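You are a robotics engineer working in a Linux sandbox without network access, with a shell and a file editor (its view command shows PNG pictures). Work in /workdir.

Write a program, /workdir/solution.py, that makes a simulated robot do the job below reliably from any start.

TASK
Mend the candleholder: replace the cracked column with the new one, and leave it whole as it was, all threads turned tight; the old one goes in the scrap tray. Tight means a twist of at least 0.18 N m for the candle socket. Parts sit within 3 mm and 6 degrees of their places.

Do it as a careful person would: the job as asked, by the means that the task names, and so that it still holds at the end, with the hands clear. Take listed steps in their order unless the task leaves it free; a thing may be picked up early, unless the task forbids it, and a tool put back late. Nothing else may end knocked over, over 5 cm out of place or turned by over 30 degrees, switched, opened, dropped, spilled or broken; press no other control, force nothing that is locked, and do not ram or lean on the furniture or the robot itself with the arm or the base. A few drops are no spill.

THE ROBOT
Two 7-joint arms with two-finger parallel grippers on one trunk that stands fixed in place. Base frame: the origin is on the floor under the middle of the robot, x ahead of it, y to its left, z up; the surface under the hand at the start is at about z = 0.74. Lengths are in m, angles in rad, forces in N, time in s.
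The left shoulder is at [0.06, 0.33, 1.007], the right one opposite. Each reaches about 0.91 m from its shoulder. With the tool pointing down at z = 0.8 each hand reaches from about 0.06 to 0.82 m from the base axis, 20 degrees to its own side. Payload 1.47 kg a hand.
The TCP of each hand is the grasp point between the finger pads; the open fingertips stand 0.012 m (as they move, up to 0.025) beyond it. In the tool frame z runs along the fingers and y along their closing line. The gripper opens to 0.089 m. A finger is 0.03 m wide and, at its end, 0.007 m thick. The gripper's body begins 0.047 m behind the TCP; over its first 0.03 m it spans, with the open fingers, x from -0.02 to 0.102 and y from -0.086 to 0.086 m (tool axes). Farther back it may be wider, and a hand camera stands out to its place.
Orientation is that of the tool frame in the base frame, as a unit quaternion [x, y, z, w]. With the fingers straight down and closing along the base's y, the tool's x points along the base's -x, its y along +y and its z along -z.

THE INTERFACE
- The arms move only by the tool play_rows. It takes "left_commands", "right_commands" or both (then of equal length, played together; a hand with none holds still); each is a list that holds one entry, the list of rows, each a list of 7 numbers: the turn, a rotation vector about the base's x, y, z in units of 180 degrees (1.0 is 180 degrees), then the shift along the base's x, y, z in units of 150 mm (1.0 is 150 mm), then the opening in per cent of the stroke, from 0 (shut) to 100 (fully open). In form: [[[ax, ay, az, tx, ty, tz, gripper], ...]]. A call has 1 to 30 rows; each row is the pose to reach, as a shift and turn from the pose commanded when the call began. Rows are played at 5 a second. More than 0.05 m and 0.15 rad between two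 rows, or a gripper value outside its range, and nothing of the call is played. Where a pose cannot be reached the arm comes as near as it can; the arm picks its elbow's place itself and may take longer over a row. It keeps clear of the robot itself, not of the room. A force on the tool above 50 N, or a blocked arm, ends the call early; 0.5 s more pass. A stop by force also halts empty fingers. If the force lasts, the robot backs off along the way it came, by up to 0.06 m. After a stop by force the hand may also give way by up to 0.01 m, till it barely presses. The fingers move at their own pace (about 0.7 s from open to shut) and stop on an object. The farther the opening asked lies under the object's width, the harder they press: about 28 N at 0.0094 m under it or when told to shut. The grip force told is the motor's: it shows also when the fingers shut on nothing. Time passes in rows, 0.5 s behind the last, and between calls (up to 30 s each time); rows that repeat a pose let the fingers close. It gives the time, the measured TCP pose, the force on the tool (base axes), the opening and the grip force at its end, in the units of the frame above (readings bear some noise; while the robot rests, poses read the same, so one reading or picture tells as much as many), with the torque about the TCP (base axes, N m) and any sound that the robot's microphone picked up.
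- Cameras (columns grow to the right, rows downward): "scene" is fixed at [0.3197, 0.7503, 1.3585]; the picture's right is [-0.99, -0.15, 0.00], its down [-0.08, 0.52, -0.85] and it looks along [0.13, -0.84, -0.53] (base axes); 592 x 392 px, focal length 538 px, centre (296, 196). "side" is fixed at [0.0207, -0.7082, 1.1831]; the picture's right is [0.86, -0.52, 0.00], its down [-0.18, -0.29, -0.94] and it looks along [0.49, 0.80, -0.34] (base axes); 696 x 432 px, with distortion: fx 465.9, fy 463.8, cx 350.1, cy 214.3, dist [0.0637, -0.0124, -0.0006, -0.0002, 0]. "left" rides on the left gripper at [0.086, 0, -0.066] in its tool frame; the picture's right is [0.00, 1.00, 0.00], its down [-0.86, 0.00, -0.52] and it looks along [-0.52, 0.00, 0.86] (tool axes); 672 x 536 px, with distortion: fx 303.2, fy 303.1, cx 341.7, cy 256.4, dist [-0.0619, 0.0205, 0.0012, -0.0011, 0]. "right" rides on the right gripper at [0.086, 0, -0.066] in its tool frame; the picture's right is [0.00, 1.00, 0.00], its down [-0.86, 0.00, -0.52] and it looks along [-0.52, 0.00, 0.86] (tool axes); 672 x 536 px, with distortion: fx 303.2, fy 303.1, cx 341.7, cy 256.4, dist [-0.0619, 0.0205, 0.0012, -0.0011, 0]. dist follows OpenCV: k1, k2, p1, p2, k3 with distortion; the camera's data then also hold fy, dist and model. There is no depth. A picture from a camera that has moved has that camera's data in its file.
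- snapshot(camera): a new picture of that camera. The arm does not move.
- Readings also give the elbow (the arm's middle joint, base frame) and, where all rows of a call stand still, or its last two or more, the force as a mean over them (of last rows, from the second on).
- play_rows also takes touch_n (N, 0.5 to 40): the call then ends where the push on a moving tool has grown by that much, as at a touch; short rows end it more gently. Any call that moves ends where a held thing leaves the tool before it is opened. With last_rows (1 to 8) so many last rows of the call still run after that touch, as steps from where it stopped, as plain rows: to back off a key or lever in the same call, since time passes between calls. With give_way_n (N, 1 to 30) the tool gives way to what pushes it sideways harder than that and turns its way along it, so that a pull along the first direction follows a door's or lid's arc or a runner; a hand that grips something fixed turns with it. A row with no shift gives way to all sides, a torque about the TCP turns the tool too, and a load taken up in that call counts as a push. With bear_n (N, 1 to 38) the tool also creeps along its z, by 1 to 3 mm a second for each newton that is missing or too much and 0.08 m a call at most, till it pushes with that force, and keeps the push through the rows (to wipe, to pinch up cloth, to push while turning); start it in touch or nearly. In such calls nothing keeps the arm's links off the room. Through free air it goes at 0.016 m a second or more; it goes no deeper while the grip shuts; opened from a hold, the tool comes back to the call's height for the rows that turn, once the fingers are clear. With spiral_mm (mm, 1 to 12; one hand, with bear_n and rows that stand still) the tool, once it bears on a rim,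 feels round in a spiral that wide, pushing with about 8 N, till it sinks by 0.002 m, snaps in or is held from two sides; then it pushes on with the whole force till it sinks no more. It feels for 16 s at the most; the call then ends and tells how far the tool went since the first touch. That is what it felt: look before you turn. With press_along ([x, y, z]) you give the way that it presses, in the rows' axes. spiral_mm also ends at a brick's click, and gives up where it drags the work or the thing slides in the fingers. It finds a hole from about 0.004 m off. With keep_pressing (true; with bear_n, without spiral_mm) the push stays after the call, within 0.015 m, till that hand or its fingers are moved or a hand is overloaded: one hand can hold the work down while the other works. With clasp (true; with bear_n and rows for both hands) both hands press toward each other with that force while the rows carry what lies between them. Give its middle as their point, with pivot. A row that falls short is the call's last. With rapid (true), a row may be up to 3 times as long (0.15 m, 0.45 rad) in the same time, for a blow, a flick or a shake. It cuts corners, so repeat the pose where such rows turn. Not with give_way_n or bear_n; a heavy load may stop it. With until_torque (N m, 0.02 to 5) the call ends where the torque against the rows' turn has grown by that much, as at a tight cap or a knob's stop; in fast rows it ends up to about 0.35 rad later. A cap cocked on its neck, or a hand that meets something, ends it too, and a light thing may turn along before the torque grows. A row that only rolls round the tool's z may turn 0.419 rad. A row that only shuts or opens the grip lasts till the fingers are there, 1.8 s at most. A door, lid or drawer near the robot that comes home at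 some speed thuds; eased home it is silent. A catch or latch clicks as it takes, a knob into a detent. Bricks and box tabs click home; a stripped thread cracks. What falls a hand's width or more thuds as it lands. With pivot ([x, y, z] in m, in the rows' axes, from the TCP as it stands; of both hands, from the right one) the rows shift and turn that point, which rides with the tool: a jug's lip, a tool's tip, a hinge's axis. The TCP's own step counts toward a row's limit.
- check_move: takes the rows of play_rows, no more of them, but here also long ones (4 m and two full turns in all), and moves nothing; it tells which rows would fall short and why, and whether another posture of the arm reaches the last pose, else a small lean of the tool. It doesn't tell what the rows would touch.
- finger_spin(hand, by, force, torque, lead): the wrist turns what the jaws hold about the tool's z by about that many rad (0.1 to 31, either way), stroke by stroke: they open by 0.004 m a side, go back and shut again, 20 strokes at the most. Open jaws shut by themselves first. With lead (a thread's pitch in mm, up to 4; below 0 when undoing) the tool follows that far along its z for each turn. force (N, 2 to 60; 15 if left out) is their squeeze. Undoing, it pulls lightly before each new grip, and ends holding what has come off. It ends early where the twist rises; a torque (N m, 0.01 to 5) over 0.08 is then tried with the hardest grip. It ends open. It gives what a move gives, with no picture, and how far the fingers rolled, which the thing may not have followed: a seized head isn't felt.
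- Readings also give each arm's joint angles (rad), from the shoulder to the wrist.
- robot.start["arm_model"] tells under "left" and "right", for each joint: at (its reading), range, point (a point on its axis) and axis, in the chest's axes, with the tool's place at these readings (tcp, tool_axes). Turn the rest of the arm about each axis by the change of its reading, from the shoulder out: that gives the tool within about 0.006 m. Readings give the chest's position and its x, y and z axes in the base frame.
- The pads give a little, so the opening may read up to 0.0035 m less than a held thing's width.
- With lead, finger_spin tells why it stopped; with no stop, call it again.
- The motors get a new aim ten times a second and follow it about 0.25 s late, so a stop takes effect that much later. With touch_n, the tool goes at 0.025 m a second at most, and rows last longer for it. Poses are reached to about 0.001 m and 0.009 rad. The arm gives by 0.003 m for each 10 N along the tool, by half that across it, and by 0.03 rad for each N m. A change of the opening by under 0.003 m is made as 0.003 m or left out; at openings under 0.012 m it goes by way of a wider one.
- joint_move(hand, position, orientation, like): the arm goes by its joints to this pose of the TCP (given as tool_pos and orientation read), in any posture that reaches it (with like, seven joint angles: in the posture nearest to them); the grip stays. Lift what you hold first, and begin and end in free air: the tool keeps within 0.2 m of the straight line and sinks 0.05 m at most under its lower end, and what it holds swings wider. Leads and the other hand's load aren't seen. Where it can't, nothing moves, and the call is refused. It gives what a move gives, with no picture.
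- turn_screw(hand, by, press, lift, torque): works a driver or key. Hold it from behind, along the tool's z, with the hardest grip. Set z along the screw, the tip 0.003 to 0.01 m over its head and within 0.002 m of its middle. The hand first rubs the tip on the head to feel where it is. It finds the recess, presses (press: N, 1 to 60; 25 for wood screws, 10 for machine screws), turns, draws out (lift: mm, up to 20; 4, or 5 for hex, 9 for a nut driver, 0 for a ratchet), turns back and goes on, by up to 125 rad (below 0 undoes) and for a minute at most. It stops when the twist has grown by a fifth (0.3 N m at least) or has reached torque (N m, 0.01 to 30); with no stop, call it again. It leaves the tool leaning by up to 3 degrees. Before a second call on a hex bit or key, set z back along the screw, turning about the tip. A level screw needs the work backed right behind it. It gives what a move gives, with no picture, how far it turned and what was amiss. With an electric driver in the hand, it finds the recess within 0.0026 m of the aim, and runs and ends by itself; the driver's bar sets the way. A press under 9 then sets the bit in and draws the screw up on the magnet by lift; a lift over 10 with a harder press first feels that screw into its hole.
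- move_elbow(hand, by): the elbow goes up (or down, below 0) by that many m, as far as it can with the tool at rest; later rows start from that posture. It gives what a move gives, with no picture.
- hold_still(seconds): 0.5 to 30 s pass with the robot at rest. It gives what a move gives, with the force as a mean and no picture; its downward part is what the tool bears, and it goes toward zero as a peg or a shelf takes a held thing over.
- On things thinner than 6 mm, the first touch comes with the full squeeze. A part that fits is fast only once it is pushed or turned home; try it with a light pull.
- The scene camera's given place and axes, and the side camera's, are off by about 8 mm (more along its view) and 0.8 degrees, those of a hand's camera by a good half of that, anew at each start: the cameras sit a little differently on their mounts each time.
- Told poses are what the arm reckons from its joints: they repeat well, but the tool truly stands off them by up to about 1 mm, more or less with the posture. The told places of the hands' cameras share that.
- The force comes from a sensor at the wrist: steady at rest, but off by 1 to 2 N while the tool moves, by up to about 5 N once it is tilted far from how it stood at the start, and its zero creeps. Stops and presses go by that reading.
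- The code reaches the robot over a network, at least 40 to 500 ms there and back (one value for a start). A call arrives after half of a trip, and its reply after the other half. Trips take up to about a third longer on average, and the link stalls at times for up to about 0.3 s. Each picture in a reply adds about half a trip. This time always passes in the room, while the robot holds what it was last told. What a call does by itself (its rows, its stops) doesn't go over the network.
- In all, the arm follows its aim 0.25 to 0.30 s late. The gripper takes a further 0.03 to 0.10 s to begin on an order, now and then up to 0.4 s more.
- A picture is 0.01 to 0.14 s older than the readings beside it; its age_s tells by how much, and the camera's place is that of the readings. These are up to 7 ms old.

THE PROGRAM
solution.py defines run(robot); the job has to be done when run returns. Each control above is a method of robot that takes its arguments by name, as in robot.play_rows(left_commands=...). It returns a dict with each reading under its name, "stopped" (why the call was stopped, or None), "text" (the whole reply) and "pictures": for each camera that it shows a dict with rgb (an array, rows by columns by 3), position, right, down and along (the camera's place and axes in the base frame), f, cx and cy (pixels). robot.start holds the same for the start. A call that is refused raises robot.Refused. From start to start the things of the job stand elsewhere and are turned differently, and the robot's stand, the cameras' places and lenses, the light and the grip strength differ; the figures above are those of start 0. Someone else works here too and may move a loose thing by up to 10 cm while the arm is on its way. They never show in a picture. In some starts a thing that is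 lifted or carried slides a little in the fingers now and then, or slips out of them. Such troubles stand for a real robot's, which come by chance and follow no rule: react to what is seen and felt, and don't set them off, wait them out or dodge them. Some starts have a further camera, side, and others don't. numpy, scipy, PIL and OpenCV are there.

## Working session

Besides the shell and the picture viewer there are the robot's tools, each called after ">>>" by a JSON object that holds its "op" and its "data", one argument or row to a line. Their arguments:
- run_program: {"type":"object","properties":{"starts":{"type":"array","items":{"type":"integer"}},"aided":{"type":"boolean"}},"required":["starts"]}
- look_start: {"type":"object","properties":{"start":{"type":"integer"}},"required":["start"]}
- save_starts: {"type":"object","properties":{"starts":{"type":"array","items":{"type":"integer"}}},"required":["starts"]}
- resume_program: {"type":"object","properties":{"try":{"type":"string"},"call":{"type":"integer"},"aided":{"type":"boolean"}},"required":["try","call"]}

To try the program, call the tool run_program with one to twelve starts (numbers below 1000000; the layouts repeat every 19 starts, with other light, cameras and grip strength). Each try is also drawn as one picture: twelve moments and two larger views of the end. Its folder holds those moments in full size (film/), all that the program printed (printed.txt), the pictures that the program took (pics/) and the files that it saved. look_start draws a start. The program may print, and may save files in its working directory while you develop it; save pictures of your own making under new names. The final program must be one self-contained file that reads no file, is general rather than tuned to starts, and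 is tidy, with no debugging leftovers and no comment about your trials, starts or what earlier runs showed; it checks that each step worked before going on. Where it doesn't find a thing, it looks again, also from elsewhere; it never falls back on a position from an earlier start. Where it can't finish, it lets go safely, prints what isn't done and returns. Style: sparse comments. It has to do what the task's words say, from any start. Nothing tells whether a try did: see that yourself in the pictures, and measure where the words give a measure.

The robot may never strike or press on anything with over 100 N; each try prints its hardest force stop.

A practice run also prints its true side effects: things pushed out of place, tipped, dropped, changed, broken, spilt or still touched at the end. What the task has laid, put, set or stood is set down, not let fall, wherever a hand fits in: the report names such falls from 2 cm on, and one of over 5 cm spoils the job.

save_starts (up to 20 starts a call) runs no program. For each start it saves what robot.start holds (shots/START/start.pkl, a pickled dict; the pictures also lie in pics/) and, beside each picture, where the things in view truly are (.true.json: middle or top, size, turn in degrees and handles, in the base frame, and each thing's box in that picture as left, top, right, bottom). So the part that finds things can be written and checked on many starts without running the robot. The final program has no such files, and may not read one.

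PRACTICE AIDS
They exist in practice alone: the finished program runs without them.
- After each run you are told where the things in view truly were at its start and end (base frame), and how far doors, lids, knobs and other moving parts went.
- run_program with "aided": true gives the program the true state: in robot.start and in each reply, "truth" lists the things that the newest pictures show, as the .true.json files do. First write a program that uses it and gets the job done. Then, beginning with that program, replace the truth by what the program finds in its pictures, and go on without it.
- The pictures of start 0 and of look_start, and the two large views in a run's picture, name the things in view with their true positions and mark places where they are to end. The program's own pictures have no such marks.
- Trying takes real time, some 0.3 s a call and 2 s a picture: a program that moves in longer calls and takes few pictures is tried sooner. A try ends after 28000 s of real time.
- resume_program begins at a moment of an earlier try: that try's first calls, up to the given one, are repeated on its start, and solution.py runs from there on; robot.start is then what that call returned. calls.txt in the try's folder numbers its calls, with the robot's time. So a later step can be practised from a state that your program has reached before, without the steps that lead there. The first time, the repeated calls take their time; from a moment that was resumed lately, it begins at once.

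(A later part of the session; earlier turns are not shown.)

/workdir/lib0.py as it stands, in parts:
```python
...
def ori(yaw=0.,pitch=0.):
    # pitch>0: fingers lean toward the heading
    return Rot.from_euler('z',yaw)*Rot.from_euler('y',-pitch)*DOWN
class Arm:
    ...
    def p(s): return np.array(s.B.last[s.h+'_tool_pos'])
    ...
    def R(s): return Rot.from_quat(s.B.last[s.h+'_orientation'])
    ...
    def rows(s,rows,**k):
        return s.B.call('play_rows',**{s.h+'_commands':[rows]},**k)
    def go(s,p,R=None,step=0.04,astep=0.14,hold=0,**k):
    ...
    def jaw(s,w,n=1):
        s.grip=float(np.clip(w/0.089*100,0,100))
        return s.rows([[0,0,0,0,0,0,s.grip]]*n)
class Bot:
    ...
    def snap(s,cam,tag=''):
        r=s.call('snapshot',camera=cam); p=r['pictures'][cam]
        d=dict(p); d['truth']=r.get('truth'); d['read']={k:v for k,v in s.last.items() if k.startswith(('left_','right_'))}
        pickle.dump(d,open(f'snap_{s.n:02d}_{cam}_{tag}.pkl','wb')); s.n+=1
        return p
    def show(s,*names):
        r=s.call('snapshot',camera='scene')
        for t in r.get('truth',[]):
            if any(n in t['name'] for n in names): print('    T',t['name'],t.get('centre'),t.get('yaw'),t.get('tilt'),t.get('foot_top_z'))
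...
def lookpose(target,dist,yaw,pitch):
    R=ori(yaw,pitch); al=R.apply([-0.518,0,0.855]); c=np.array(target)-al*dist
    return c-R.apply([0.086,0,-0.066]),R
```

>>> {"op": "resume_program", "data": {
  "try": "006_start0",
  "call": 139,
  "aided": true
}}

```text
start 0: the program ran to its end; ended at 385 s after 42 calls; force stops 0; side effects: lamp socket is still touched; picture: runs/007_start0/film.png
truly, at the start (base frame, m): marble foot middle [0.417, 0.191, 0.796], turned -71.0 degrees; new column middle [0.281, 0.152, 0.775], turned 31.0 degrees; brass gallery middle [0.417, 0.191, 0.846], turned -71.0 degrees; beeswax stub middle [0.417, 0.191, 0.889], turned -71.0 degrees; glass chimney middle [0.417, 0.191, 0.902], turned -71.0 degrees; candle socket middle [0.417, 0.191, 0.862], turned -71.0 degrees; cracked column middle [0.417, 0.191, 0.803], turned -71.0 degrees; lamp scrap top [0.38, -0.22, 0.744], turned -90.0 degrees; scrap tray middle [0.38, -0.22, 0.754], turned -90.0 degrees
truly, at the end (base frame, m): marble foot middle [0.418, 0.193, 0.796], turned -30.0 degrees; new column middle [0.417, 0.193, 0.803], turned 30.0 degrees; brass gallery middle [0.417, 0.193, 0.846], turned -34.0 degrees; beeswax stub middle [0.45, 0.359, 0.77], turned -71.0 degrees; glass chimney middle [0.33, 0.4, 0.8], turned -69.0 degrees; candle socket middle [0.418, 0.193, 0.867], turned 162.0 degrees; cracked column middle [0.38, -0.19, 0.779], turned -31.0 degrees; lamp scrap top [0.38, -0.22, 0.744], turned -90.0 degrees; leaflet middle [0.775, 0.093, 0.873], turned -92.0 degrees; scrap tray middle [0.38, -0.22, 0.754], turned -90.0 degrees
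    T marble foot [0.418, 0.193, 0.797] -30.0 0 [0.74, 0.853]
    T new column [0.418, 0.194, 0.893] 31.0 0 [0.858, 0.928]
play_rows left t 342.3 p [0.4183, 0.1928, 0.8802] F [-0.7, -0.2, -1.3] T [0.04, -0.09, 0.01] w 0.054 27.9 el 1.3051 j7 -1.204  
    T marble foot [0.418, 0.193, 0.797] -30.0 0 [0.74, 0.853]
    T new column [0.418, 0.193, 0.877] 31.0 0 [0.842, 0.912]
play_rows left t 347.5 p [0.4179, 0.1927, 0.8065] F [-0.4, -0.4, 0.0] T [0.07, -0.06, 0.01] w 0.054 27.8 el 1.2991 j7 -1.218 stopped in row 21 (left hand): the force 
    T marble foot [0.418, 0.193, 0.797] -30.0 0 [0.74, 0.853]
    T new column [0.418, 0.193, 0.803] 30.0 0 [0.768, 0.838]
    T marble foot [0.418, 0.193, 0.797] -30.0 0 [0.74, 0.853]
    T brass gallery [0.417, 0.193, 0.867] -34.0 1 [0.858, 0.876]
play_rows left t 366.5 p [0.4188, 0.193, 0.861] F [-0.7, 0.0, 0.3] T [0.04, -0.08, 0.01] w 0.0592 28.4 el 1.3039 j7 -1.204 stopped in row 14 (left hand): the force 
    T marble foot [0.418, 0.193, 0.796] -30.0 0 [0.74, 0.853]
    T brass gallery [0.419, 0.193, 0.847] -34.0 1 [0.838, 0.855]
    T marble foot [0.418, 0.193, 0.796] -30.0 0 [0.74, 0.853]
    T brass gallery [0.418, 0.193, 0.846] -34.0 0 [0.838, 0.855]
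    T marble foot [0.418, 0.193, 0.796] -30.0 0 [0.74, 0.853]
    T candle socket [0.417, 0.193, 0.878] 162.0 0 [0.858, 0.898]
play_rows left t 384.7 p [0.418, 0.1935, 0.8886] F [0.0, -0.3, -0.1] T [0.07, 0.0, 0.02] w 0.0288 28.0 el 1.305 j7 -1.222 stopped in row 8 (left hand): the force  
    T marble foot [0.418, 0.193, 0.796] -30.0 0 [0.74, 0.853]
    T candle socket [0.418, 0.193, 0.867] 162.0 0 [0.847, 0.887]
```

```bash
cd /workdir; cat > e3.py <<'E'
def run(robot):
    B=Bot(robot);L=B.L; c=np.array([0.418,0.193])
    def turn(a,step=0.3,**k):
        n=int(np.ceil(abs(a)/step))
        return L.rows([[0,0,float(a*(i+1)/n/np.pi),0,0,0,L.grip] for i in range(n)],**k)
    turn(-1.4,bear_n=5,until_torque=0.15); B.show('sock','foot')
    for i in range(8):
        L.jaw(0.04,3); turn(4.5,0.4); B.show('sock'); L.jaw(0,3)
        r=turn(-4.5,bear_n=5,until_torque=0.12); B.show('sock','foot')
        if r['stopped']: break
    print(r['text'])
    for i in range(10):
        L.rows([[0,0,-0.03/np.pi,0,0,0,0],[0,0,-0.06/np.pi,0,0,0,0]]+[[0,0,-0.06/np.pi,0,0,0,0]]*2,bear_n=15,keep_pressing=True); B.show('sock','foot')
        if abs(B.last['left_ft_torque'][2])>0.42: break
E
cat lib0.py e3.py > solution.py; tail -1 runs/007_start0/calls.txt
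```

```text
181 384.8 s snapshot
```

>>> {"op": "resume_program", "data": {
  "try": "007_start0",
  "call": 181,
  "aided": true
}}

```text
start 0: the program ran to its end; ended at 466 s after 52 calls; force stops 0; side effects: lamp gallery is still touched; lamp socket is still touched; picture: runs/008_start0/film.png
truly, at the start (base frame, m): marble foot middle [0.417, 0.191, 0.796], turned -71.0 degrees; new column middle [0.281, 0.152, 0.775], turned 31.0 degrees; brass gallery middle [0.417, 0.191, 0.846], turned -71.0 degrees; beeswax stub middle [0.417, 0.191, 0.889], turned -71.0 degrees; glass chimney middle [0.417, 0.191, 0.902], turned -71.0 degrees; candle socket middle [0.417, 0.191, 0.862], turned -71.0 degrees; cracked column middle [0.417, 0.191, 0.803], turned -71.0 degrees; lamp scrap top [0.38, -0.22, 0.744], turned -90.0 degrees; scrap tray middle [0.38, -0.22, 0.754], turned -90.0 degrees
truly, at the end (base frame, m): marble foot middle [0.418, 0.193, 0.796], turned -26.0 degrees; new column middle [0.418, 0.193, 0.803], turned 42.0 degrees; brass gallery middle [0.418, 0.194, 0.846], turned 102.0 degrees; beeswax stub middle [0.45, 0.359, 0.77], turned -71.0 degrees; glass chimney middle [0.33, 0.4, 0.8], turned -69.0 degrees; candle socket middle [0.418, 0.193, 0.862], turned 127.0 degrees; cracked column middle [0.38, -0.19, 0.779], turned -31.0 degrees; lamp scrap top [0.38, -0.22, 0.744], turned -90.0 degrees; leaflet middle [0.775, 0.093, 0.873], turned -92.0 degrees; scrap tray middle [0.38, -0.22, 0.754], turned -90.0 degrees
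h: 0.0288
left_grip_force: 28.2
left_joint angles: [0.159, -0.159, 0.204, 2.491, 0.047, 0.81, 0.372]
left_elbow: [0.0631, 0.3189, 1.3038]
right_tool_pos: [0.2996, -0.2996, 1.0996]
right_orientation: [0.0, 1.0, 0.0, 0.0]
right_ft_force: [0.7, 0.3, 0.1]
right_ft_torque: [-0.05, 0.11, -0.03]
right_gripper_width: 0.0888
right_grip_force: 0.0
right_joint angles: [0.592, -0.838, -0.264, 2.302, -0.195, 1.66, -2.745]
right_elbow: [-0.085, -0.4442, 1.241]
left joints allow a turn about the tool's z of: [3.491, -2.793]
chest position: [0.0001, -0.0, 1.0069]
chest axes: [[1.0, 0.0, 0.0], [0.0, 1.0, 0.0], [0.0, 0.0, 1.0]]
stopped in row 7 (left hand): the torque grew by the amount asked; the commanded pose is now the measured one
play_rows left t 455.3 p [0.4184, 0.1933, 0.8765] F [-7.6, 2.0, 14.8] T [0.08, 0.11, 0.26] w 0.0292 28.0 el 1.3041 j7 0.321  
    T marble foot [0.417, 0.193, 0.796] -26.0 0 [0.74, 0.853]
    T candle socket [0.417, 0.193, 0.862] 146.0 0 [0.842, 0.882]
play_rows left t 457.1 p [0.4187, 0.1933, 0.8764] F [-5.8, 2.4, 15.9] T [0.14, 0.23, 0.29] w 0.0292 28.0 el 1.3041 j7 0.265  
    T marble foot [0.417, 0.193, 0.796] -26.0 0 [0.74, 0.853]
    T candle socket [0.417, 0.193, 0.862] 144.0 0 [0.842, 0.882]
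play_rows left t 458.8 p [0.4188, 0.1932, 0.8764] F [-6.4, 2.5, 16.0] T [0.13, 0.15, 0.31] w 0.0292 28.0 el 1.3041 j7 0.208  
    T marble foot [0.417, 0.193, 0.796] -26.0 0 [0.74, 0.853]
    T candle socket [0.417, 0.193, 0.862] 140.0 0 [0.842, 0.882]
play_rows left t 460.6 p [0.4188, 0.1932, 0.8764] F [-5.2, 1.7, 13.9] T [0.15, 0.15, 0.37] w 0.0292 27.8 el 1.3041 j7 0.15  
    T marble foot [0.417, 0.193, 0.796] -26.0 0 [0.74, 0.853]
    T candle socket [0.417, 0.193, 0.862] 137.0 0 [0.842, 0.882]
play_rows left t 462.4 p [0.4189, 0.1931, 0.8764] F [-6.3, 1.7, 15.8] T [0.16, 0.17, 0.38] w 0.0292 28.1 el 1.3039 j7 0.093  
    T marble foot [0.417, 0.193, 0.796] -26.0 0 [0.74, 0.853]
    T candle socket [0.418, 0.193, 0.862] 134.0 0 [0.842, 0.882]
play_rows left t 464.1 p [0.4192, 0.1931, 0.8762] F [-6.5, 1.7, 16.0] T [0.13, 0.15, 0.42] w 0.0292 28.3 el 1.3039 j7 0.037  
    T marble foot [0.418, 0.193, 0.796] -26.0 0 [0.74, 0.853]
    T candle socket [0.418, 0.193, 0.862] 130.0 0 [0.842, 0.882]
play_rows left t 465.9 p [0.4192, 0.1931, 0.8762] F [-6.0, -0.4, 15.4] T [0.15, 0.14, 0.43] w 0.0292 28.3 el 1.3039 j7 -0.024  
    T marble foot [0.418, 0.193, 0.796] -26.0 0 [0.74, 0.853]
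    T candle socket [0.418, 0.193, 0.862] 127.0 0 [0.842, 0.882]
```

```bash
cd /workdir; grep -n "^play_rows\|  T" runs/008_start0/printed.txt | head -42| cut -c1-170
```

```text
1:play_rows left t 386.5 p [0.4181, 0.1935, 0.8912] F [-2.2, 0.8, 3.9] T [0.1, -0.02, 0.03] w 0.0288 27.6 el 1.3049 j7 -2.59  
2:    T marble foot [0.418, 0.194, 0.796] -30.0 0 [0.74, 0.853]
3:    T candle socket [0.418, 0.193, 0.867] 82.0 0 [0.847, 0.887]
4:play_rows left t 388.7 p [0.418, 0.1935, 0.8912] F [-0.4, -0.4, -0.3] T [0.06, -0.06, 0.01] w 0.0404 0.1 el 1.3049 j7 -2.59  
5:play_rows left t 392.1 p [0.4176, 0.1932, 0.8886] F [-0.5, -0.4, -0.1] T [0.05, -0.08, 0.01] w 0.0404 0.1 el 1.304 j7 1.833  
6:    T candle socket [0.418, 0.194, 0.867] 82.0 0 [0.847, 0.887]
7:play_rows left t 393.8 p [0.4178, 0.193, 0.8886] F [0.3, -0.4, -0.2] T [0.05, -0.1, 0.0] w 0.0296 27.9 el 1.304 j7 1.831  
8:play_rows left t 398.4 p [0.4178, 0.1932, 0.8879] F [-2.3, 0.5, 4.2] T [0.08, -0.05, 0.04] w 0.0292 28.1 el 1.3049 j7 -2.594  
9:    T marble foot [0.418, 0.193, 0.796] -30.0 0 [0.74, 0.853]
10:    T candle socket [0.418, 0.193, 0.866] -172.0 0 [0.846, 0.886]
11:play_rows left t 400.6 p [0.4178, 0.1932, 0.8879] F [-0.5, -0.5, -0.1] T [0.08, -0.06, 0.01] w 0.0404 0.0 el 1.3049 j7 -2.592  
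12:play_rows left t 403.8 p [0.4175, 0.1931, 0.8855] F [-0.6, -0.4, -0.6] T [0.07, -0.09, 0.01] w 0.0404 0.0 el 1.3039 j7 1.838  
13:    T candle socket [0.418, 0.193, 0.866] -172.0 0 [0.846, 0.886]
14:play_rows left t 405.5 p [0.4178, 0.1929, 0.8856] F [0.1, -0.4, -0.1] T [0.05, -0.11, 0.0] w 0.0296 27.7 el 1.304 j7 1.836  
15:play_rows left t 410.1 p [0.4184, 0.1933, 0.8845] F [0.7, 0.2, 2.8] T [0.1, 0.03, 0.05] w 0.0296 28.0 el 1.305 j7 -2.595  
16:    T marble foot [0.418, 0.193, 0.796] -30.0 0 [0.74, 0.853]
17:    T candle socket [0.418, 0.193, 0.865] -70.0 0 [0.845, 0.885]
18:play_rows left t 411.8 p [0.4182, 0.1929, 0.8823] F [-0.3, -0.4, -0.2] T [0.05, -0.04, 0.01] w 0.04 0.2 el 1.305 j7 -2.594  
19:play_rows left t 414.9 p [0.4178, 0.1929, 0.8823] F [-0.5, -0.4, -0.3] T [0.05, -0.06, 0.01] w 0.04 0.0 el 1.3041 j7 1.84  
20:    T candle socket [0.418, 0.193, 0.865] -70.0 0 [0.845, 0.885]
21:play_rows left t 417.1 p [0.4181, 0.1932, 0.8824] F [-1.1, -0.2, -0.2] T [0.04, -0.06, 0.0] w 0.03 27.8 el 1.3041 j7 1.834  
22:play_rows left t 421.2 p [0.4184, 0.1934, 0.8814] F [0.1, 0.5, 2.8] T [0.08, 0.05, 0.03] w 0.03 28.2 el 1.3051 j7 -2.592  
23:    T marble foot [0.418, 0.193, 0.796] -30.0 0 [0.74, 0.853]
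24:    T candle socket [0.418, 0.193, 0.864] 33.0 0 [0.844, 0.884]
25:play_rows left t 422.9 p [0.4175, 0.1933, 0.8796] F [-0.2, -0.3, -0.3] T [0.04, -0.01, 0.01] w 0.04 0.0 el 1.3051 j7 -2.59  
26:play_rows left t 426.3 p [0.418, 0.1934, 0.8794] F [-0.4, -0.3, -0.5] T [0.05, -0.06, 0.01] w 0.04 0.0 el 1.3039 j7 1.84  
27:    T candle socket [0.418, 0.193, 0.864] 33.0 0 [0.844, 0.884]
28:play_rows left t 428.1 p [0.4181, 0.1932, 0.8798] F [-1.3, 0.0, 2.2] T [0.04, -0.04, 0.0] w 0.0304 27.7 el 1.3039 j7 1.838  
29:play_rows left t 433.1 p [0.4182, 0.1932, 0.8789] F [-2.3, 0.5, 4.5] T [0.06, -0.03, 0.04] w 0.0304 28.0 el 1.3049 j7 -2.599  
30:    T marble foot [0.418, 0.193, 0.796] -30.0 0 [0.74, 0.853]
31:    T candle socket [0.418, 0.193, 0.863] 135.0 0 [0.843, 0.883]
32:play_rows left t 435.3 p [0.4182, 0.1932, 0.8792] F [-0.5, -0.2, 0.6] T [0.04, -0.07, 0.01] w 0.04 0.1 el 1.305 j7 -2.599  
33:play_rows left t 438.4 p [0.4184, 0.193, 0.8791] F [-0.6, 0.7, 6.2] T [0.06, -0.01, -0.03] w 0.0404 0.7 el 1.3039 j7 1.845  
34:    T candle socket [0.418, 0.193, 0.863] 135.0 0 [0.843, 0.883]
35:play_rows left t 440.1 p [0.4182, 0.1927, 0.8795] F [-0.6, -0.6, 6.2] T [0.08, 0.14, 0.0] w 0.03 27.9 el 1.3039 j7 1.843  
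36:play_rows left t 444.3 p [0.4189, 0.1932, 0.8786] F [0.9, 0.1, 4.6] T [0.09, -0.01, 0.03] w 0.03 28.3 el 1.3049 j7 -2.592  
37:    T marble foot [0.418, 0.193, 0.796] -30.0 0 [0.74, 0.853]
38:    T candle socket [0.418, 0.193, 0.862] -123.0 0 [0.842, 0.882]
39:play_rows left t 446.4 p [0.4187, 0.1932, 0.8791] F [-0.6, -0.1, 1.5] T [0.04, -0.08, 0.02] w 0.04 0.0 el 1.3049 j7 -2.588  
40:play_rows left t 449.6 p [0.4184, 0.1927, 0.879] F [-0.9, -0.5, 4.7] T [0.02, -0.1, -0.01] w 0.0404 0.5 el 1.3038 j7 1.843  
41:    T candle socket [0.418, 0.193, 0.862] -123.0 0 [0.842, 0.882]
42:play_rows left t 451.5 p [0.4182, 0.1931, 0.8772] F [0.9, -0.8, 0.5] T [0.04, 0.04, 0.04] w 0.0292 28.1 el 1.3038 j7 1.841  
```

```bash
cd /workdir; cat > e3.py <<'E'
def run(robot):
    B=Bot(robot);L=B.L; R=ori(np.pi/2); c=np.array([0.418,0.193]); L.grip=90
    B.verbose=False
    def fine(p):
        for i in range(4):
            L.go(p,R,hold=1)
            if np.linalg.norm(L.p-p)<0.0003: break
    L.go([0.281,0.152,0.85],R)
    p0=L.p
    for ax in (0,1,2):
      out=[];p0=L.p
      for s in [1]*6+[-1]*6+[0]*2:
        row=[0,0,0,0,0,0,90.]; row[3+ax]=s*0.0003/.15
        L.rows([row]); out.append(np.round((L.p-p0)*1e3,1).tolist())
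      print(ax,out)
    for k in range(3):
      t=L.p+[0.02,-0.02,0.01]; out=[]
      for i in range(5):
        L.go(t,R); out.append(np.round(np.r_[(L.p-t)*1e3,(L.R*R.inv()).as_rotvec()*1e3],1).tolist())
      print(out)
    n=[0.281,0.152]
    L.go([*n,0.85],R)
    fine([*n,0.779]); L.jaw(0,4); L.go([*n,0.93],R); L.go([*c,0.93],R)
    def trial(z0,z1,name,offs):
      for o in offs:
        fine([c[0]+o[0]/1e3,c[1]+o[1]/1e3,z0]); a=L.p
        r=L.go([a[0],a[1],z1],step=.002,touch_n=4)
        print(name,o,np.round((a[:2]-c)*1e3,1),'end',L.p,r['left_ft_force'],r['left_ft_torque'],bool(r['stopped'])); B.show(name,'foot')
        L.go([*L.p[:2],z0],step=.004)
    offs=[(0,0),(1,0),(0,1),(0,-1.5),(-1.5,0),(2.5,0),(0,2.5),(0,-4)]
    trial(0.897,0.875,'new',offs)
    fine([*c,0.897]);L.go([*c,0.80],R,step=.004,touch_n=4)
    L.jaw(.08,4); L.go([*c,0.92],R)
    g=[0.56,0.181]
    L.go([*g,0.92],R); fine([*g,0.7635]);L.jaw(0,4);L.go([*g,0.92],R);L.go([*c,0.92],R)
    trial(0.882,0.866,'gall',offs)
    fine([*c,0.882]);L.go([*c,0.855],R,step=.002,touch_n=4)
    L.jaw(.08,4); L.go([*c,0.93],R)
    g=[0.539,0.299];L.grip=60
    L.go([*g,0.93],R); fine([*g,0.781]);L.jaw(0,4);L.go([*g,0.93],R);L.go([*c,0.93],R)
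    trial(0.90,0.88,'sock',offs)
E
cat lib0.py e3.py > solution.py
```

```text
(no output)
```

>>> {"op": "resume_program", "data": {
  "try": "006_start0",
  "call": 139,
  "aided": true
}}

```text
start 0: the program ran to its end; ended at 620 s after 248 calls; force stops 0; side effects: lamp socket is still touched; picture: runs/009_start0/film.png
truly, at the start (base frame, m): marble foot middle [0.417, 0.191, 0.796], turned -71.0 degrees; new column middle [0.281, 0.152, 0.775], turned 31.0 degrees; brass gallery middle [0.417, 0.191, 0.846], turned -71.0 degrees; beeswax stub middle [0.417, 0.191, 0.889], turned -71.0 degrees; glass chimney middle [0.417, 0.191, 0.902], turned -71.0 degrees; candle socket middle [0.417, 0.191, 0.862], turned -71.0 degrees; cracked column middle [0.417, 0.191, 0.803], turned -71.0 degrees; lamp scrap top [0.38, -0.22, 0.744], turned -90.0 degrees; scrap tray middle [0.38, -0.22, 0.754], turned -90.0 degrees
truly, at the end (base frame, m): marble foot middle [0.415, 0.195, 0.796], turned -31.0 degrees; new column middle [0.414, 0.195, 0.803], turned 31.0 degrees; brass gallery middle [0.415, 0.195, 0.846], turned -33.0 degrees; beeswax stub middle [0.45, 0.359, 0.77], turned -71.0 degrees; glass chimney middle [0.33, 0.4, 0.8], turned -69.0 degrees; candle socket middle [0.418, 0.19, 0.878], turned 162.0 degrees; cracked column middle [0.38, -0.19, 0.779], turned -31.0 degrees; lamp scrap top [0.38, -0.22, 0.744], turned -90.0 degrees; leaflet middle [0.775, 0.093, 0.873], turned -92.0 degrees; scrap tray middle [0.38, -0.22, 0.754], turned -90.0 degrees

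    T brass gallery [0.417, 0.193, 0.852] -34.0 0 [0.843, 0.861]
gall (2.5, 0) [2.8 0.2] end [0.4207 0.193  0.8765] [-0.7, -0.9, -0.4] [0.12, -0.04, 0.01] True
    T marble foot [0.418, 0.193, 0.796] -30.0 0 [0.74, 0.853]
    T brass gallery [0.42, 0.194, 0.861] -34.0 0 [0.852, 0.87]
gall (0, 2.5) [0.6 3.3] end [0.4186 0.1962 0.8768] [-0.1, -0.5, -0.5] [0.07, -0.04, 0.01] True
    T marble foot [0.418, 0.193, 0.796] -30.0 0 [0.74, 0.853]
    T brass gallery [0.418, 0.197, 0.861] -34.0 0 [0.853, 0.87]
gall (0, -4) [ 0.1 -4.1] end [0.4188 0.1886 0.8768] [-0.5, -0.3, -0.2] [0.06, -0.05, 0.01] True
    T marble foot [0.418, 0.193, 0.796] -30.0 0 [0.74, 0.853]
    T brass gallery [0.419, 0.19, 0.861] -34.0 0 [0.853, 0.87]
sock (0, 0) [0.1 0.1] end [0.4178 0.1931 0.8876] [0.0, -0.7, -2.7] [0.04, -0.1, 0.01] True
    T marble foot [0.418, 0.193, 0.796] -30.0 0 [0.74, 0.853]
    T candle socket [0.418, 0.193, 0.867] 164.0 0 [0.847, 0.887]
sock (1, 0) [ 1.6 -0.2] end [0.4196 0.1933 0.8938] [-0.2, -0.1, 0.0] [0.03, -0.04, 0.01] True
    T marble foot [0.417, 0.194, 0.796] -31.0 0 [0.74, 0.853]
    T candle socket [0.419, 0.194, 0.873] 164.0 0 [0.853, 0.893]
sock (0, 1) [-0.9  0.5] end [0.4173 0.1937 0.8893] [-0.6, -0.1, 0.1] [0.05, -0.04, 0.02] True
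    T marble foot [0.417, 0.194, 0.796] -31.0 0 [0.74, 0.853]
    T candle socket [0.417, 0.194, 0.867] 163.0 0 [0.847, 0.887]
sock (0, -1.5) [-0.2 -2.1] end [0.4181 0.1908 0.8952] [-0.3, -0.5, -0.4] [0.08, -0.06, 0.01] True
    T marble foot [0.415, 0.195, 0.796] -31.0 0 [0.74, 0.853]
    T candle socket [0.418, 0.192, 0.873] 163.0 1 [0.853, 0.893]
sock (-1.5, 0) [-1.6  0. ] end [0.4164 0.1932 0.895 ] [-0.6, 0.0, -0.4] [0.07, -0.04, 0.01] True
    T marble foot [0.415, 0.195, 0.796] -31.0 0 [0.74, 0.853]
    T candle socket [0.416, 0.194, 0.873] 163.0 1 [0.852, 0.893]
sock (2.5, 0) [2.1 0.7] end [0.4205 0.1935 0.8954] [-0.4, -0.5, -0.3] [0.09, -0.04, 0.01] True
    T marble foot [0.415, 0.195, 0.796] -31.0 0 [0.74, 0.853]
    T candle socket [0.42, 0.194, 0.873] 163.0 1 [0.853, 0.893]
sock (0, 2.5) [0.1 2.6] end [0.4181 0.1957 0.8953] [-0.1, -0.3, 0.0] [0.06, -0.05, 0.01] True
    T marble foot [0.415, 0.195, 0.796] -31.0 0 [0.74, 0.853]
    T candle socket [0.418, 0.196, 0.873] 163.0 1 [0.853, 0.893]
sock (0, -4) [ 0.1 -4. ] end [0.4182 0.1889 0.8955] [-0.2, -0.5, -0.1] [0.07, -0.04, 0.0] True
    T marble foot [0.415, 0.195, 0.796] -31.0 0 [0.74, 0.853]
    T candle socket [0.418, 0.19, 0.873] 162.0 1 [0.853, 0.893]
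```

```bash
cd /workdir; python3 - <<'E'
t=open('runs/009_start0/printed.txt').read()
print(t.replace('\n    T',' |').replace('marble ','').replace(' [0.74, 0.853]',''))
E
```

```text
0 [[0.9, 0.3, -0.2], [0.8, 0.4, -0.3], [0.8, 0.3, -0.3], [2.2, 0.5, -0.3], [2.0, 0.5, -0.4], [2.0, 0.5, -0.4], [2.0, 0.5, -0.4], [2.0, 0.5, -0.4], [2.0, 0.5, -0.4], [0.8, 0.5, -0.5], [0.9, 0.4, -0.5], [0.9, 0.5, -0.5], [0.9, 0.5, -0.5], [0.9, 0.5, -0.5]]
1 [[0.0, 0.0, 0.0], [0.0, 0.0, 0.0], [-0.2, 1.1, 0.2], [-0.1, 0.9, 0.2], [-0.2, 1.0, 0.2], [-0.2, 0.9, 0.2], [-0.2, 0.9, 0.2], [-0.2, 0.9, 0.2], [-0.2, 1.0, 0.2], [-0.2, 1.0, 0.2], [0.0, -0.3, 0.2], [0.0, -0.2, 0.2], [0.0, -0.2, 0.2], [0.0, -0.2, 0.2]]
2 [[0.0, 0.0, 0.0], [-0.1, 0.1, 1.1], [-0.1, 0.2, 1.0], [-0.1, 0.2, 1.0], [0.0, 0.2, 2.0], [-0.1, 0.2, 1.8], [0.0, 0.2, 1.9], [0.0, 0.2, 1.9], [-0.2, 0.3, 0.8], [-0.1, 0.3, 1.0], [-0.2, 0.3, 1.0], [-0.2, 0.0, -0.3], [-0.2, 0.0, -0.2], [-0.2, 0.0, -0.3]]
[[0.0, 0.1, 0.3, 0.0, 2.8, 2.8], [-0.1, 0.1, 0.2, -1.4, 4.2, 2.8], [-0.3, 0.1, 0.3, -0.0, -5.7, -5.7], [0.6, -0.3, -0.3, -1.4, 4.2, 2.8], [-0.1, -0.6, 0.0, -1.4, 4.2, 2.8]]
[[0.0, 0.9, -0.5, -0.0, -5.7, -2.8], [-0.4, -0.3, 0.4, -0.0, -5.7, -5.7], [-0.3, -0.1, 0.3, -1.4, 4.2, 2.8], [0.9, 0.1, -0.6, -1.4, 4.2, 2.8], [-0.2, 0.0, 0.6, 8.5, -5.7, 2.8]]
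[[-0.6, -0.3, -0.8, 0.0, 5.7, -5.7], [-0.0, 0.0, 0.4, -0.0, -5.7, 5.7], [0.2, 0.1, 0.5, -1.4, 4.2, -5.7], [0.5, 0.1, -0.5, -1.4, 4.2, 2.8], [-0.4, 0.0, 0.5, -0.0, -5.7, 2.8]]
new (0, 0) [-0.3  0.7] end [0.418  0.1936 0.8751] [-0.4, -0.2, -1.6] [0.02, -0.07, 0.01] False | foot [0.418, 0.193, 0.797] -30.0 0 | new column [0.418, 0.194, 0.871] 31.0 1 [0.836, 0.906]
new (1, 0) [ 0.9 -0.1] end [0.4189 0.1931 0.8747] [-0.5, -0.2, -1.5] [0.03, -0.06, 0.01] False | foot [0.418, 0.193, 0.797] -30.0 0 | new column [0.419, 0.193, 0.871] 32.0 1 [0.835, 0.906]
new (0, 1) [0.  1.4] end [0.4182 0.1941 0.877 ] [0.7, -1.1, -2.1] [0.03, -0.04, 0.01] True | foot [0.418, 0.193, 0.797] -30.0 0 | new column [0.418, 0.194, 0.873] 32.0 1 [0.837, 0.908]
new (0, -1.5) [-0.2 -1.3] end [0.4182 0.1923 0.8901] [0.2, 0.7, -0.8] [0.07, -0.06, 0.01] True | foot [0.418, 0.193, 0.797] -30.0 0 | new column [0.418, 0.193, 0.886] 31.0 1 [0.85, 0.921]
new (-1.5, 0) [-1.2  0.3] end [0.417  0.1927 0.8905] [1.2, 0.4, -0.7] [0.07, -0.14, 0.01] True | foot [0.418, 0.193, 0.797] -30.0 0 | new column [0.417, 0.193, 0.886] 31.0 0 [0.851, 0.922]
new (2.5, 0) [1.8 0.6] end [0.4194 0.1935 0.8899] [-0.8, -0.2, -0.7] [0.07, -0.01, 0.01] True | foot [0.418, 0.193, 0.797] -30.0 0 | new column [0.419, 0.194, 0.886] 31.0 1 [0.85, 0.921]
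new (0, 2.5) [-0.2  2.3] end [0.4182 0.1944 0.8901] [-0.5, -0.5, -1.7] [0.07, -0.06, 0.01] True | foot [0.418, 0.193, 0.797] -30.0 0 | new column [0.418, 0.195, 0.886] 32.0 0 [0.85, 0.921]
new (0, -4) [-0.1 -4. ] end [0.4181 0.189  0.8921] [-0.5, -0.4, -0.6] [0.08, -0.06, 0.01] True | foot [0.418, 0.193, 0.797] -30.0 0 | new column [0.418, 0.189, 0.888] 31.0 1 [0.853, 0.923]
gall (0, 0) [ 0.2 -0.2] end [0.418  0.1929 0.8655] [-0.3, -0.6, -0.8] [0.09, -0.05, 0.01] False | foot [0.418, 0.193, 0.797] -30.0 0 | brass gallery [0.418, 0.194, 0.85] -34.0 0 [0.842, 0.859]
gall (1, 0) [0.9 0.1] end [0.419  0.1925 0.8748] [-0.4, -0.4, -1.1] [0.05, -0.06, 0.01] True | foot [0.418, 0.193, 0.796] -30.0 0 | brass gallery [0.419, 0.194, 0.859] -34.0 0 [0.851, 0.868]
gall (0, 1) [0.3 0.5] end [0.4183 0.1931 0.8665] [-0.1, -1.7, -0.5] [0.1, -0.06, 0.01] False | foot [0.418, 0.193, 0.796] -30.0 0 | brass gallery [0.418, 0.194, 0.851] -34.0 0 [0.843, 0.86]
gall (0, -1.5) [ 0.8 -2.3] end [0.418  0.1915 0.8654] [-0.3, -0.4, -0.7] [0.07, -0.06, 0.01] False | foot [0.418, 0.193, 0.796] -30.0 0 | brass gallery [0.418, 0.193, 0.85] -34.0 0 [0.842, 0.859]
gall (-1.5, 0) [-1.8 -0.3] end [0.4174 0.1924 0.8674] [2.1, -0.7, -1.9] [0.05, -0.07, 0.0] True | foot [0.418, 0.193, 0.796] -30.0 0 | brass gallery [0.417, 0.193, 0.852] -34.0 0 [0.843, 0.861]
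gall (2.5, 0) [2.8 0.2] end [0.4207 0.193  0.8765] [-0.7, -0.9, -0.4] [0.12, -0.04, 0.01] True | foot [0.418, 0.193, 0.796] -30.0 0 | brass gallery [0.42, 0.194, 0.861] -34.0 0 [0.852, 0.87]
gall (0, 2.5) [0.6 3.3] end [0.4186 0.1962 0.8768] [-0.1, -0.5, -0.5] [0.07, -0.04, 0.01] True | foot [0.418, 0.193, 0.796] -30.0 0 | brass gallery [0.418, 0.197, 0.861] -34.0 0 [0.853, 0.87]
gall (0, -4) [ 0.1 -4.1] end [0.4188 0.1886 0.8768] [-0.5, -0.3, -0.2] [0.06, -0.05, 0.01] True | foot [0.418, 0.193, 0.796] -30.0 0 | brass gallery [0.419, 0.19, 0.861] -34.0 0 [0.853, 0.87]
sock (0, 0) [0.1 0.1] end [0.4178 0.1931 0.8876] [0.0, -0.7, -2.7] [0.04, -0.1, 0.01] True | foot [0.418, 0.193, 0.796] -30.0 0 | candle socket [0.418, 0.193, 0.867] 164.0 0 [0.847, 0.887]
sock (1, 0) [ 1.6 -0.2] end [0.4196 0.1933 0.8938] [-0.2, -0.1, 0.0] [0.03, -0.04, 0.01] True | foot [0.417, 0.194, 0.796] -31.0 0 | candle socket [0.419, 0.194, 0.873] 164.0 0 [0.853, 0.893]
sock (0, 1) [-0.9  0.5] end [0.4173 0.1937 0.8893] [-0.6, -0.1, 0.1] [0.05, -0.04, 0.02] True | foot [0.417, 0.194, 0.796] -31.0 0 | candle socket [0.417, 0.194, 0.867] 163.0 0 [0.847, 0.887]
sock (0, -1.5) [-0.2 -2.1] end [0.4181 0.1908 0.8952] [-0.3, -0.5, -0.4] [0.08, -0.06, 0.01] True | foot [0.415, 0.195, 0.796] -31.0 0 | candle socket [0.418, 0.192, 0.873] 163.0 1 [0.853, 0.893]
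sock (-1.5, 0) [-1.6  0. ] end [0.4164 0.1932 0.895 ] [-0.6, 0.0, -0.4] [0.07, -0.04, 0.01] True | foot [0.415, 0.195, 0.796] -31.0 0 | candle socket [0.416, 0.194, 0.873] 163.0 1 [0.852, 0.893]
sock (2.5, 0) [2.1 0.7] end [0.4205 0.1935 0.8954] [-0.4, -0.5, -0.3] [0.09, -0.04, 0.01] True | foot [0.415, 0.195, 0.796] -31.0 0 | candle socket [0.42, 0.194, 0.873] 163.0 1 [0.853, 0.893]
sock (0, 2.5) [0.1 2.6] end [0.4181 0.1957 0.8953] [-0.1, -0.3, 0.0] [0.06, -0.05, 0.01] True | foot [0.415, 0.195, 0.796] -31.0 0 | candle socket [0.418, 0.196, 0.873] 163.0 1 [0.853, 0.893]
sock (0, -4) [ 0.1 -4. ] end [0.4182 0.1889 0.8955] [-0.2, -0.5, -0.1] [0.07, -0.04, 0.0] True | foot [0.415, 0.195, 0.796] -31.0 0 | candle socket [0.418, 0.19, 0.873] 162.0 1 [0.853, 0.893]
```

```bash
cd /workdir; cat > e4.py <<'E'
NAMES=dict(chim='glass chimney',cand='beeswax stub',sock='candle socket',gall='brass gallery',old='cracked column',new='new column',foot='marble foot',tray='scrap tray')
H=dict(chim=.12,cand=.06,sock=.04,gall=.017,old=.07,new=.07)
G=dict(chim=.103,cand=.052,sock=.043,gall=.0235,old=.039,new=.039)
W=dict(chim=.089,cand=.05,sock=.05,gall=.085,old=.085,new=.085)
SEAT=dict(chim=.842,cand=.859,sock=.842,gall=.838,old=.768,new=.768)
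TOP=dict(chim=.922,cand=.882,sock=.853,gall=.853,old=.853,new=.853)
class Bot2(Bot):
    T={};held=None;ref=None
    def call(s,name,**k):
        r=super().call(name,**k)
        for t in r.get('truth',[]):
            n=t['name']
            if 'centre' not in t: continue
            c=np.array(t['centre'])
            if s.held and n==NAMES[s.held]:
                rel=s.L.R.inv().apply(c-s.L.p)
                if s.ref is None or np.linalg.norm(rel-s.ref[0])>0.0018 or abs(t['tilt']-s.ref[1])>1:
                    print('   HELD',n,name,'t',s.last['t'],np.round(rel*1e3,1),'tilt',t['tilt'],'w',s.L.w,s.last['left_grip_force'],'z',s.L.p[2],r['stopped'] or ''); s.ref=(rel,t['tilt'])
            elif n in s.T and np.linalg.norm(c-s.T[n]['centre'])>0.0025:
                print('   MOVED',n,name,'t',s.last['t'],s.T[n]['centre'],'->',t['centre'],t['yaw'],'tilt',t['tilt'],'hand',s.L.p)
            s.T[n]=t
        if r['stopped'] and 'as much as' not in r['stopped'] and 'torque grew' not in r['stopped']: print('   STOP',r['stopped'])
        ex=[l for l in r['text'].split('\n') if not l.startswith(('left_','right_','chest','t:','taken','stopped')) and 'joints allow' not in l]
        if ex: print('   TEXT',s.last['t'],ex)
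        return r
def run(robot):
    B=Bot2(robot);L=B.L;B.verbose=False;R=ori(np.pi/2)
    B.T={t['name']:t for t in robot.start['truth'] if 'centre' in t}
    xy=lambda k:np.array(B.T[NAMES[k]]['centre'][:2])
    zb=lambda k:B.T[NAMES[k]]['foot_top_z'][0]
    B.R.go([0.25,-0.42,1.15],ori(-0.5))
    L.go([0.36,0.2,1.13],ori(0.5),hold=1);B.snap('left','survey')
    L.go([0.36,-0.08,1.13],ori(0.0),hold=1);B.snap('left','survey')
    c=xy('foot')
    for yaw,pitch,d in [(0.6,0,.3),(1.6,-0.4,.3),(2.9,0,.25),(4.2,0.1,.3),(1.6,0.1,.28)]:
        p,Rr=lookpose([*c,0.80],d+.03,yaw,pitch-0.25)
        if p[2]<1.03: p[2]=1.03
        L.go(p,Rr,hold=1);B.snap('left','cal')
    L.go([*c,1.05],R)
    def fine(p):
        for i in range(3):
            L.go(p,R,hold=1)
            if np.linalg.norm(L.p-p)<0.0006: break
    def over(p,z):
        zt=max(z,0.99 if not B.held else min(1.04,0.885+G[B.held]+(0.055 if B.held=='chim' else 0)))
        if np.linalg.norm(L.p[:2]-p)>0.02:
            L.go([*L.p[:2],zt],R); L.go([*p,zt],R)
        L.go([*p,z],R,hold=1)
    def approach(k):
        L.grip=W[k]/.089*100
        for i in range(3):
            p=xy(k); over(p,zb(k)+H[k]+0.045); B.snap('left','hov_'+k)
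            if np.linalg.norm(xy(k)-p)>0.002: continue
            fine([*p,zb(k)+G[k]]); B.snap('left','at_'+k)
            if np.linalg.norm(xy(k)-p)<0.002: break
            L.go(L.p+[0,0,0.08])
        L.jaw(0,2)
    def lift(k,z):
        B.held=k;B.ref=None
        L.go([*L.p[:2],z],R,step=.01,hold=1);B.snap('left','held_'+k)
    def setdown(k,p,z0):
        over(p,z0+G[k]+0.025);B.snap('left','pre_'+k)
        if L.w<0.01: raise RuntimeError('lost')
        L.go([*p,z0+G[k]-0.01],R,step=.004,touch_n=3);B.held=None
        L.jaw(min(W[k],L.w+.015),2); L.go(L.p+[0,0,0.06],R); B.snap('left','put_'+k)
    def turn(a,step=0.4,**k):
        n=int(np.ceil(abs(a)/step))
        return L.rows([[0,0,float(a*(i+1)/n/np.pi),0,0,0,L.grip] for i in range(n)],**k)
    def insert(k):
        for i in range(4):
            over(xy('foot'),TOP[k]+G[k]+0.012);B.snap('left','ins_'+k)
            if L.w<0.01: raise RuntimeError('lost')
            d=xy('foot')-xy(k); z=L.p[2]-zb(k)
            fine([*(L.p[:2]+d),TOP[k]+z+0.004]);B.snap('left','ins2_'+k)
            zt=SEAT[k]+z+(0.005 if k=='sock' else 0)
            r=L.go([*L.p[:2],zt-0.004],step=.004,touch_n=7)
            print('insert',k,np.round(L.p[2]-zt,4),r['left_ft_force'])
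            if L.p[2]-zt<0.003: return
    def release(k):
        B.held=None; L.jaw(min(W[k],L.w+.015),2); L.go([*L.p[:2],SEAT[k]+H[k]+0.045],R,hold=1); B.snap('left','done_'+k)
    cand=[np.array([x,y]) for x in np.arange(0.26,0.57,0.02) for y in np.arange(-0.1,0.7,0.02) if 0.24<np.hypot(x-.06,y-.33)<0.6]
    used=[]
    def spot():
        ok=[p for p in cand if np.linalg.norm(p-xy('foot'))>0.17 and np.linalg.norm(p-xy('new'))>0.15 and np.linalg.norm(p-xy('tray'))>0.19 and all(np.linalg.norm(p-u)>0.14 for u in used)]
        p=min(ok,key=lambda p:np.linalg.norm(p-xy('foot')));used.append(p);return p
    try:
        for k in ('chim','cand'):
            approach(k);lift(k,TOP[k]+G[k]+0.015);setdown(k,spot(),0.74)
        approach('sock'); L.jaw(0.042,2); c=xy('sock'); turn(-0.9); tot=0
        for i,a in enumerate([0.8,3.7,4.5,4.5,4.5,4.5,4.2]):
            if i!=1: L.jaw(0,2)
            r=turn(a,0.1 if i==0 else 0.35,bear_n=12 if i==0 else 2); tot+=a
            print('undo',i,r['left_ft_torque'],r['left_ft_force'],L.p,B.T['marble foot']['yaw'],B.T['candle socket']['yaw'],zb('sock'))
            if i not in(0,6):
                L.jaw(0.042,2); turn(-4.5); L.go([*c,0.885+tot*0.00125/6.28])
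        B.held='sock';B.ref=None
        r=L.go(L.p+[0,0,0.01],step=.002,touch_n=3); print('pull',r['left_ft_force'],r['stopped'])
        L.go(L.p+[0,0,0.01]); turn(-3.3)
        lift('sock',0.91);setdown('sock',spot(),0.74)
        approach('gall');lift('gall',0.895);setdown('gall',spot(),0.74)
        approach('old');lift('old',0.91)
        t=xy('tray'); t=t+0.015*np.array([-.5,.85]); setdown('old',t,0.744)
        for k in ('new','gall'):
            approach(k);lift(k,0.74+G[k]+0.03);insert(k);release(k)
        k='sock';approach(k);lift(k,0.74+G[k]+0.03);insert(k);c=L.p[:2];tot=0.9;B.held=None
        turn(-0.9,bear_n=4)
        for i in range(8):
            L.jaw(0.042,2);turn(4.5);L.go([*c,0.89-tot*0.00125/6.28]);L.jaw(0,2)
            r=turn(-4.5,0.25,bear_n=10,until_torque=0.15);tot+=4.5
            print('do',i,r['left_ft_torque'],r['left_ft_force'],L.p,B.T['marble foot']['yaw'],B.T['candle socket']['yaw'],zb('sock'))
            if r['stopped']:break
        for i in range(8):
            if abs(B.last['left_ft_torque'][2])>0.32:break
            r=turn(-0.1,0.05,bear_n=15,keep_pressing=True);print('tight',r['left_ft_torque'])
        L.jaw(0.042,2);L.go(L.p+[0,0,0.05]); turn(-1.2-B.last['left_joint angles'][6]);B.snap('left','done_sock')
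        for k in ('cand','chim'):
            approach(k);lift(k,0.74+G[k]+0.03);insert(k);release(k)
    except RuntimeError as e:
        print('FAILED',e); L.go(L.p+[0,0,0.1]); B.snap('left','lost'); B.show('')
E
cat lib0.py e4.py > solution.py
```

```text
(no output)
```

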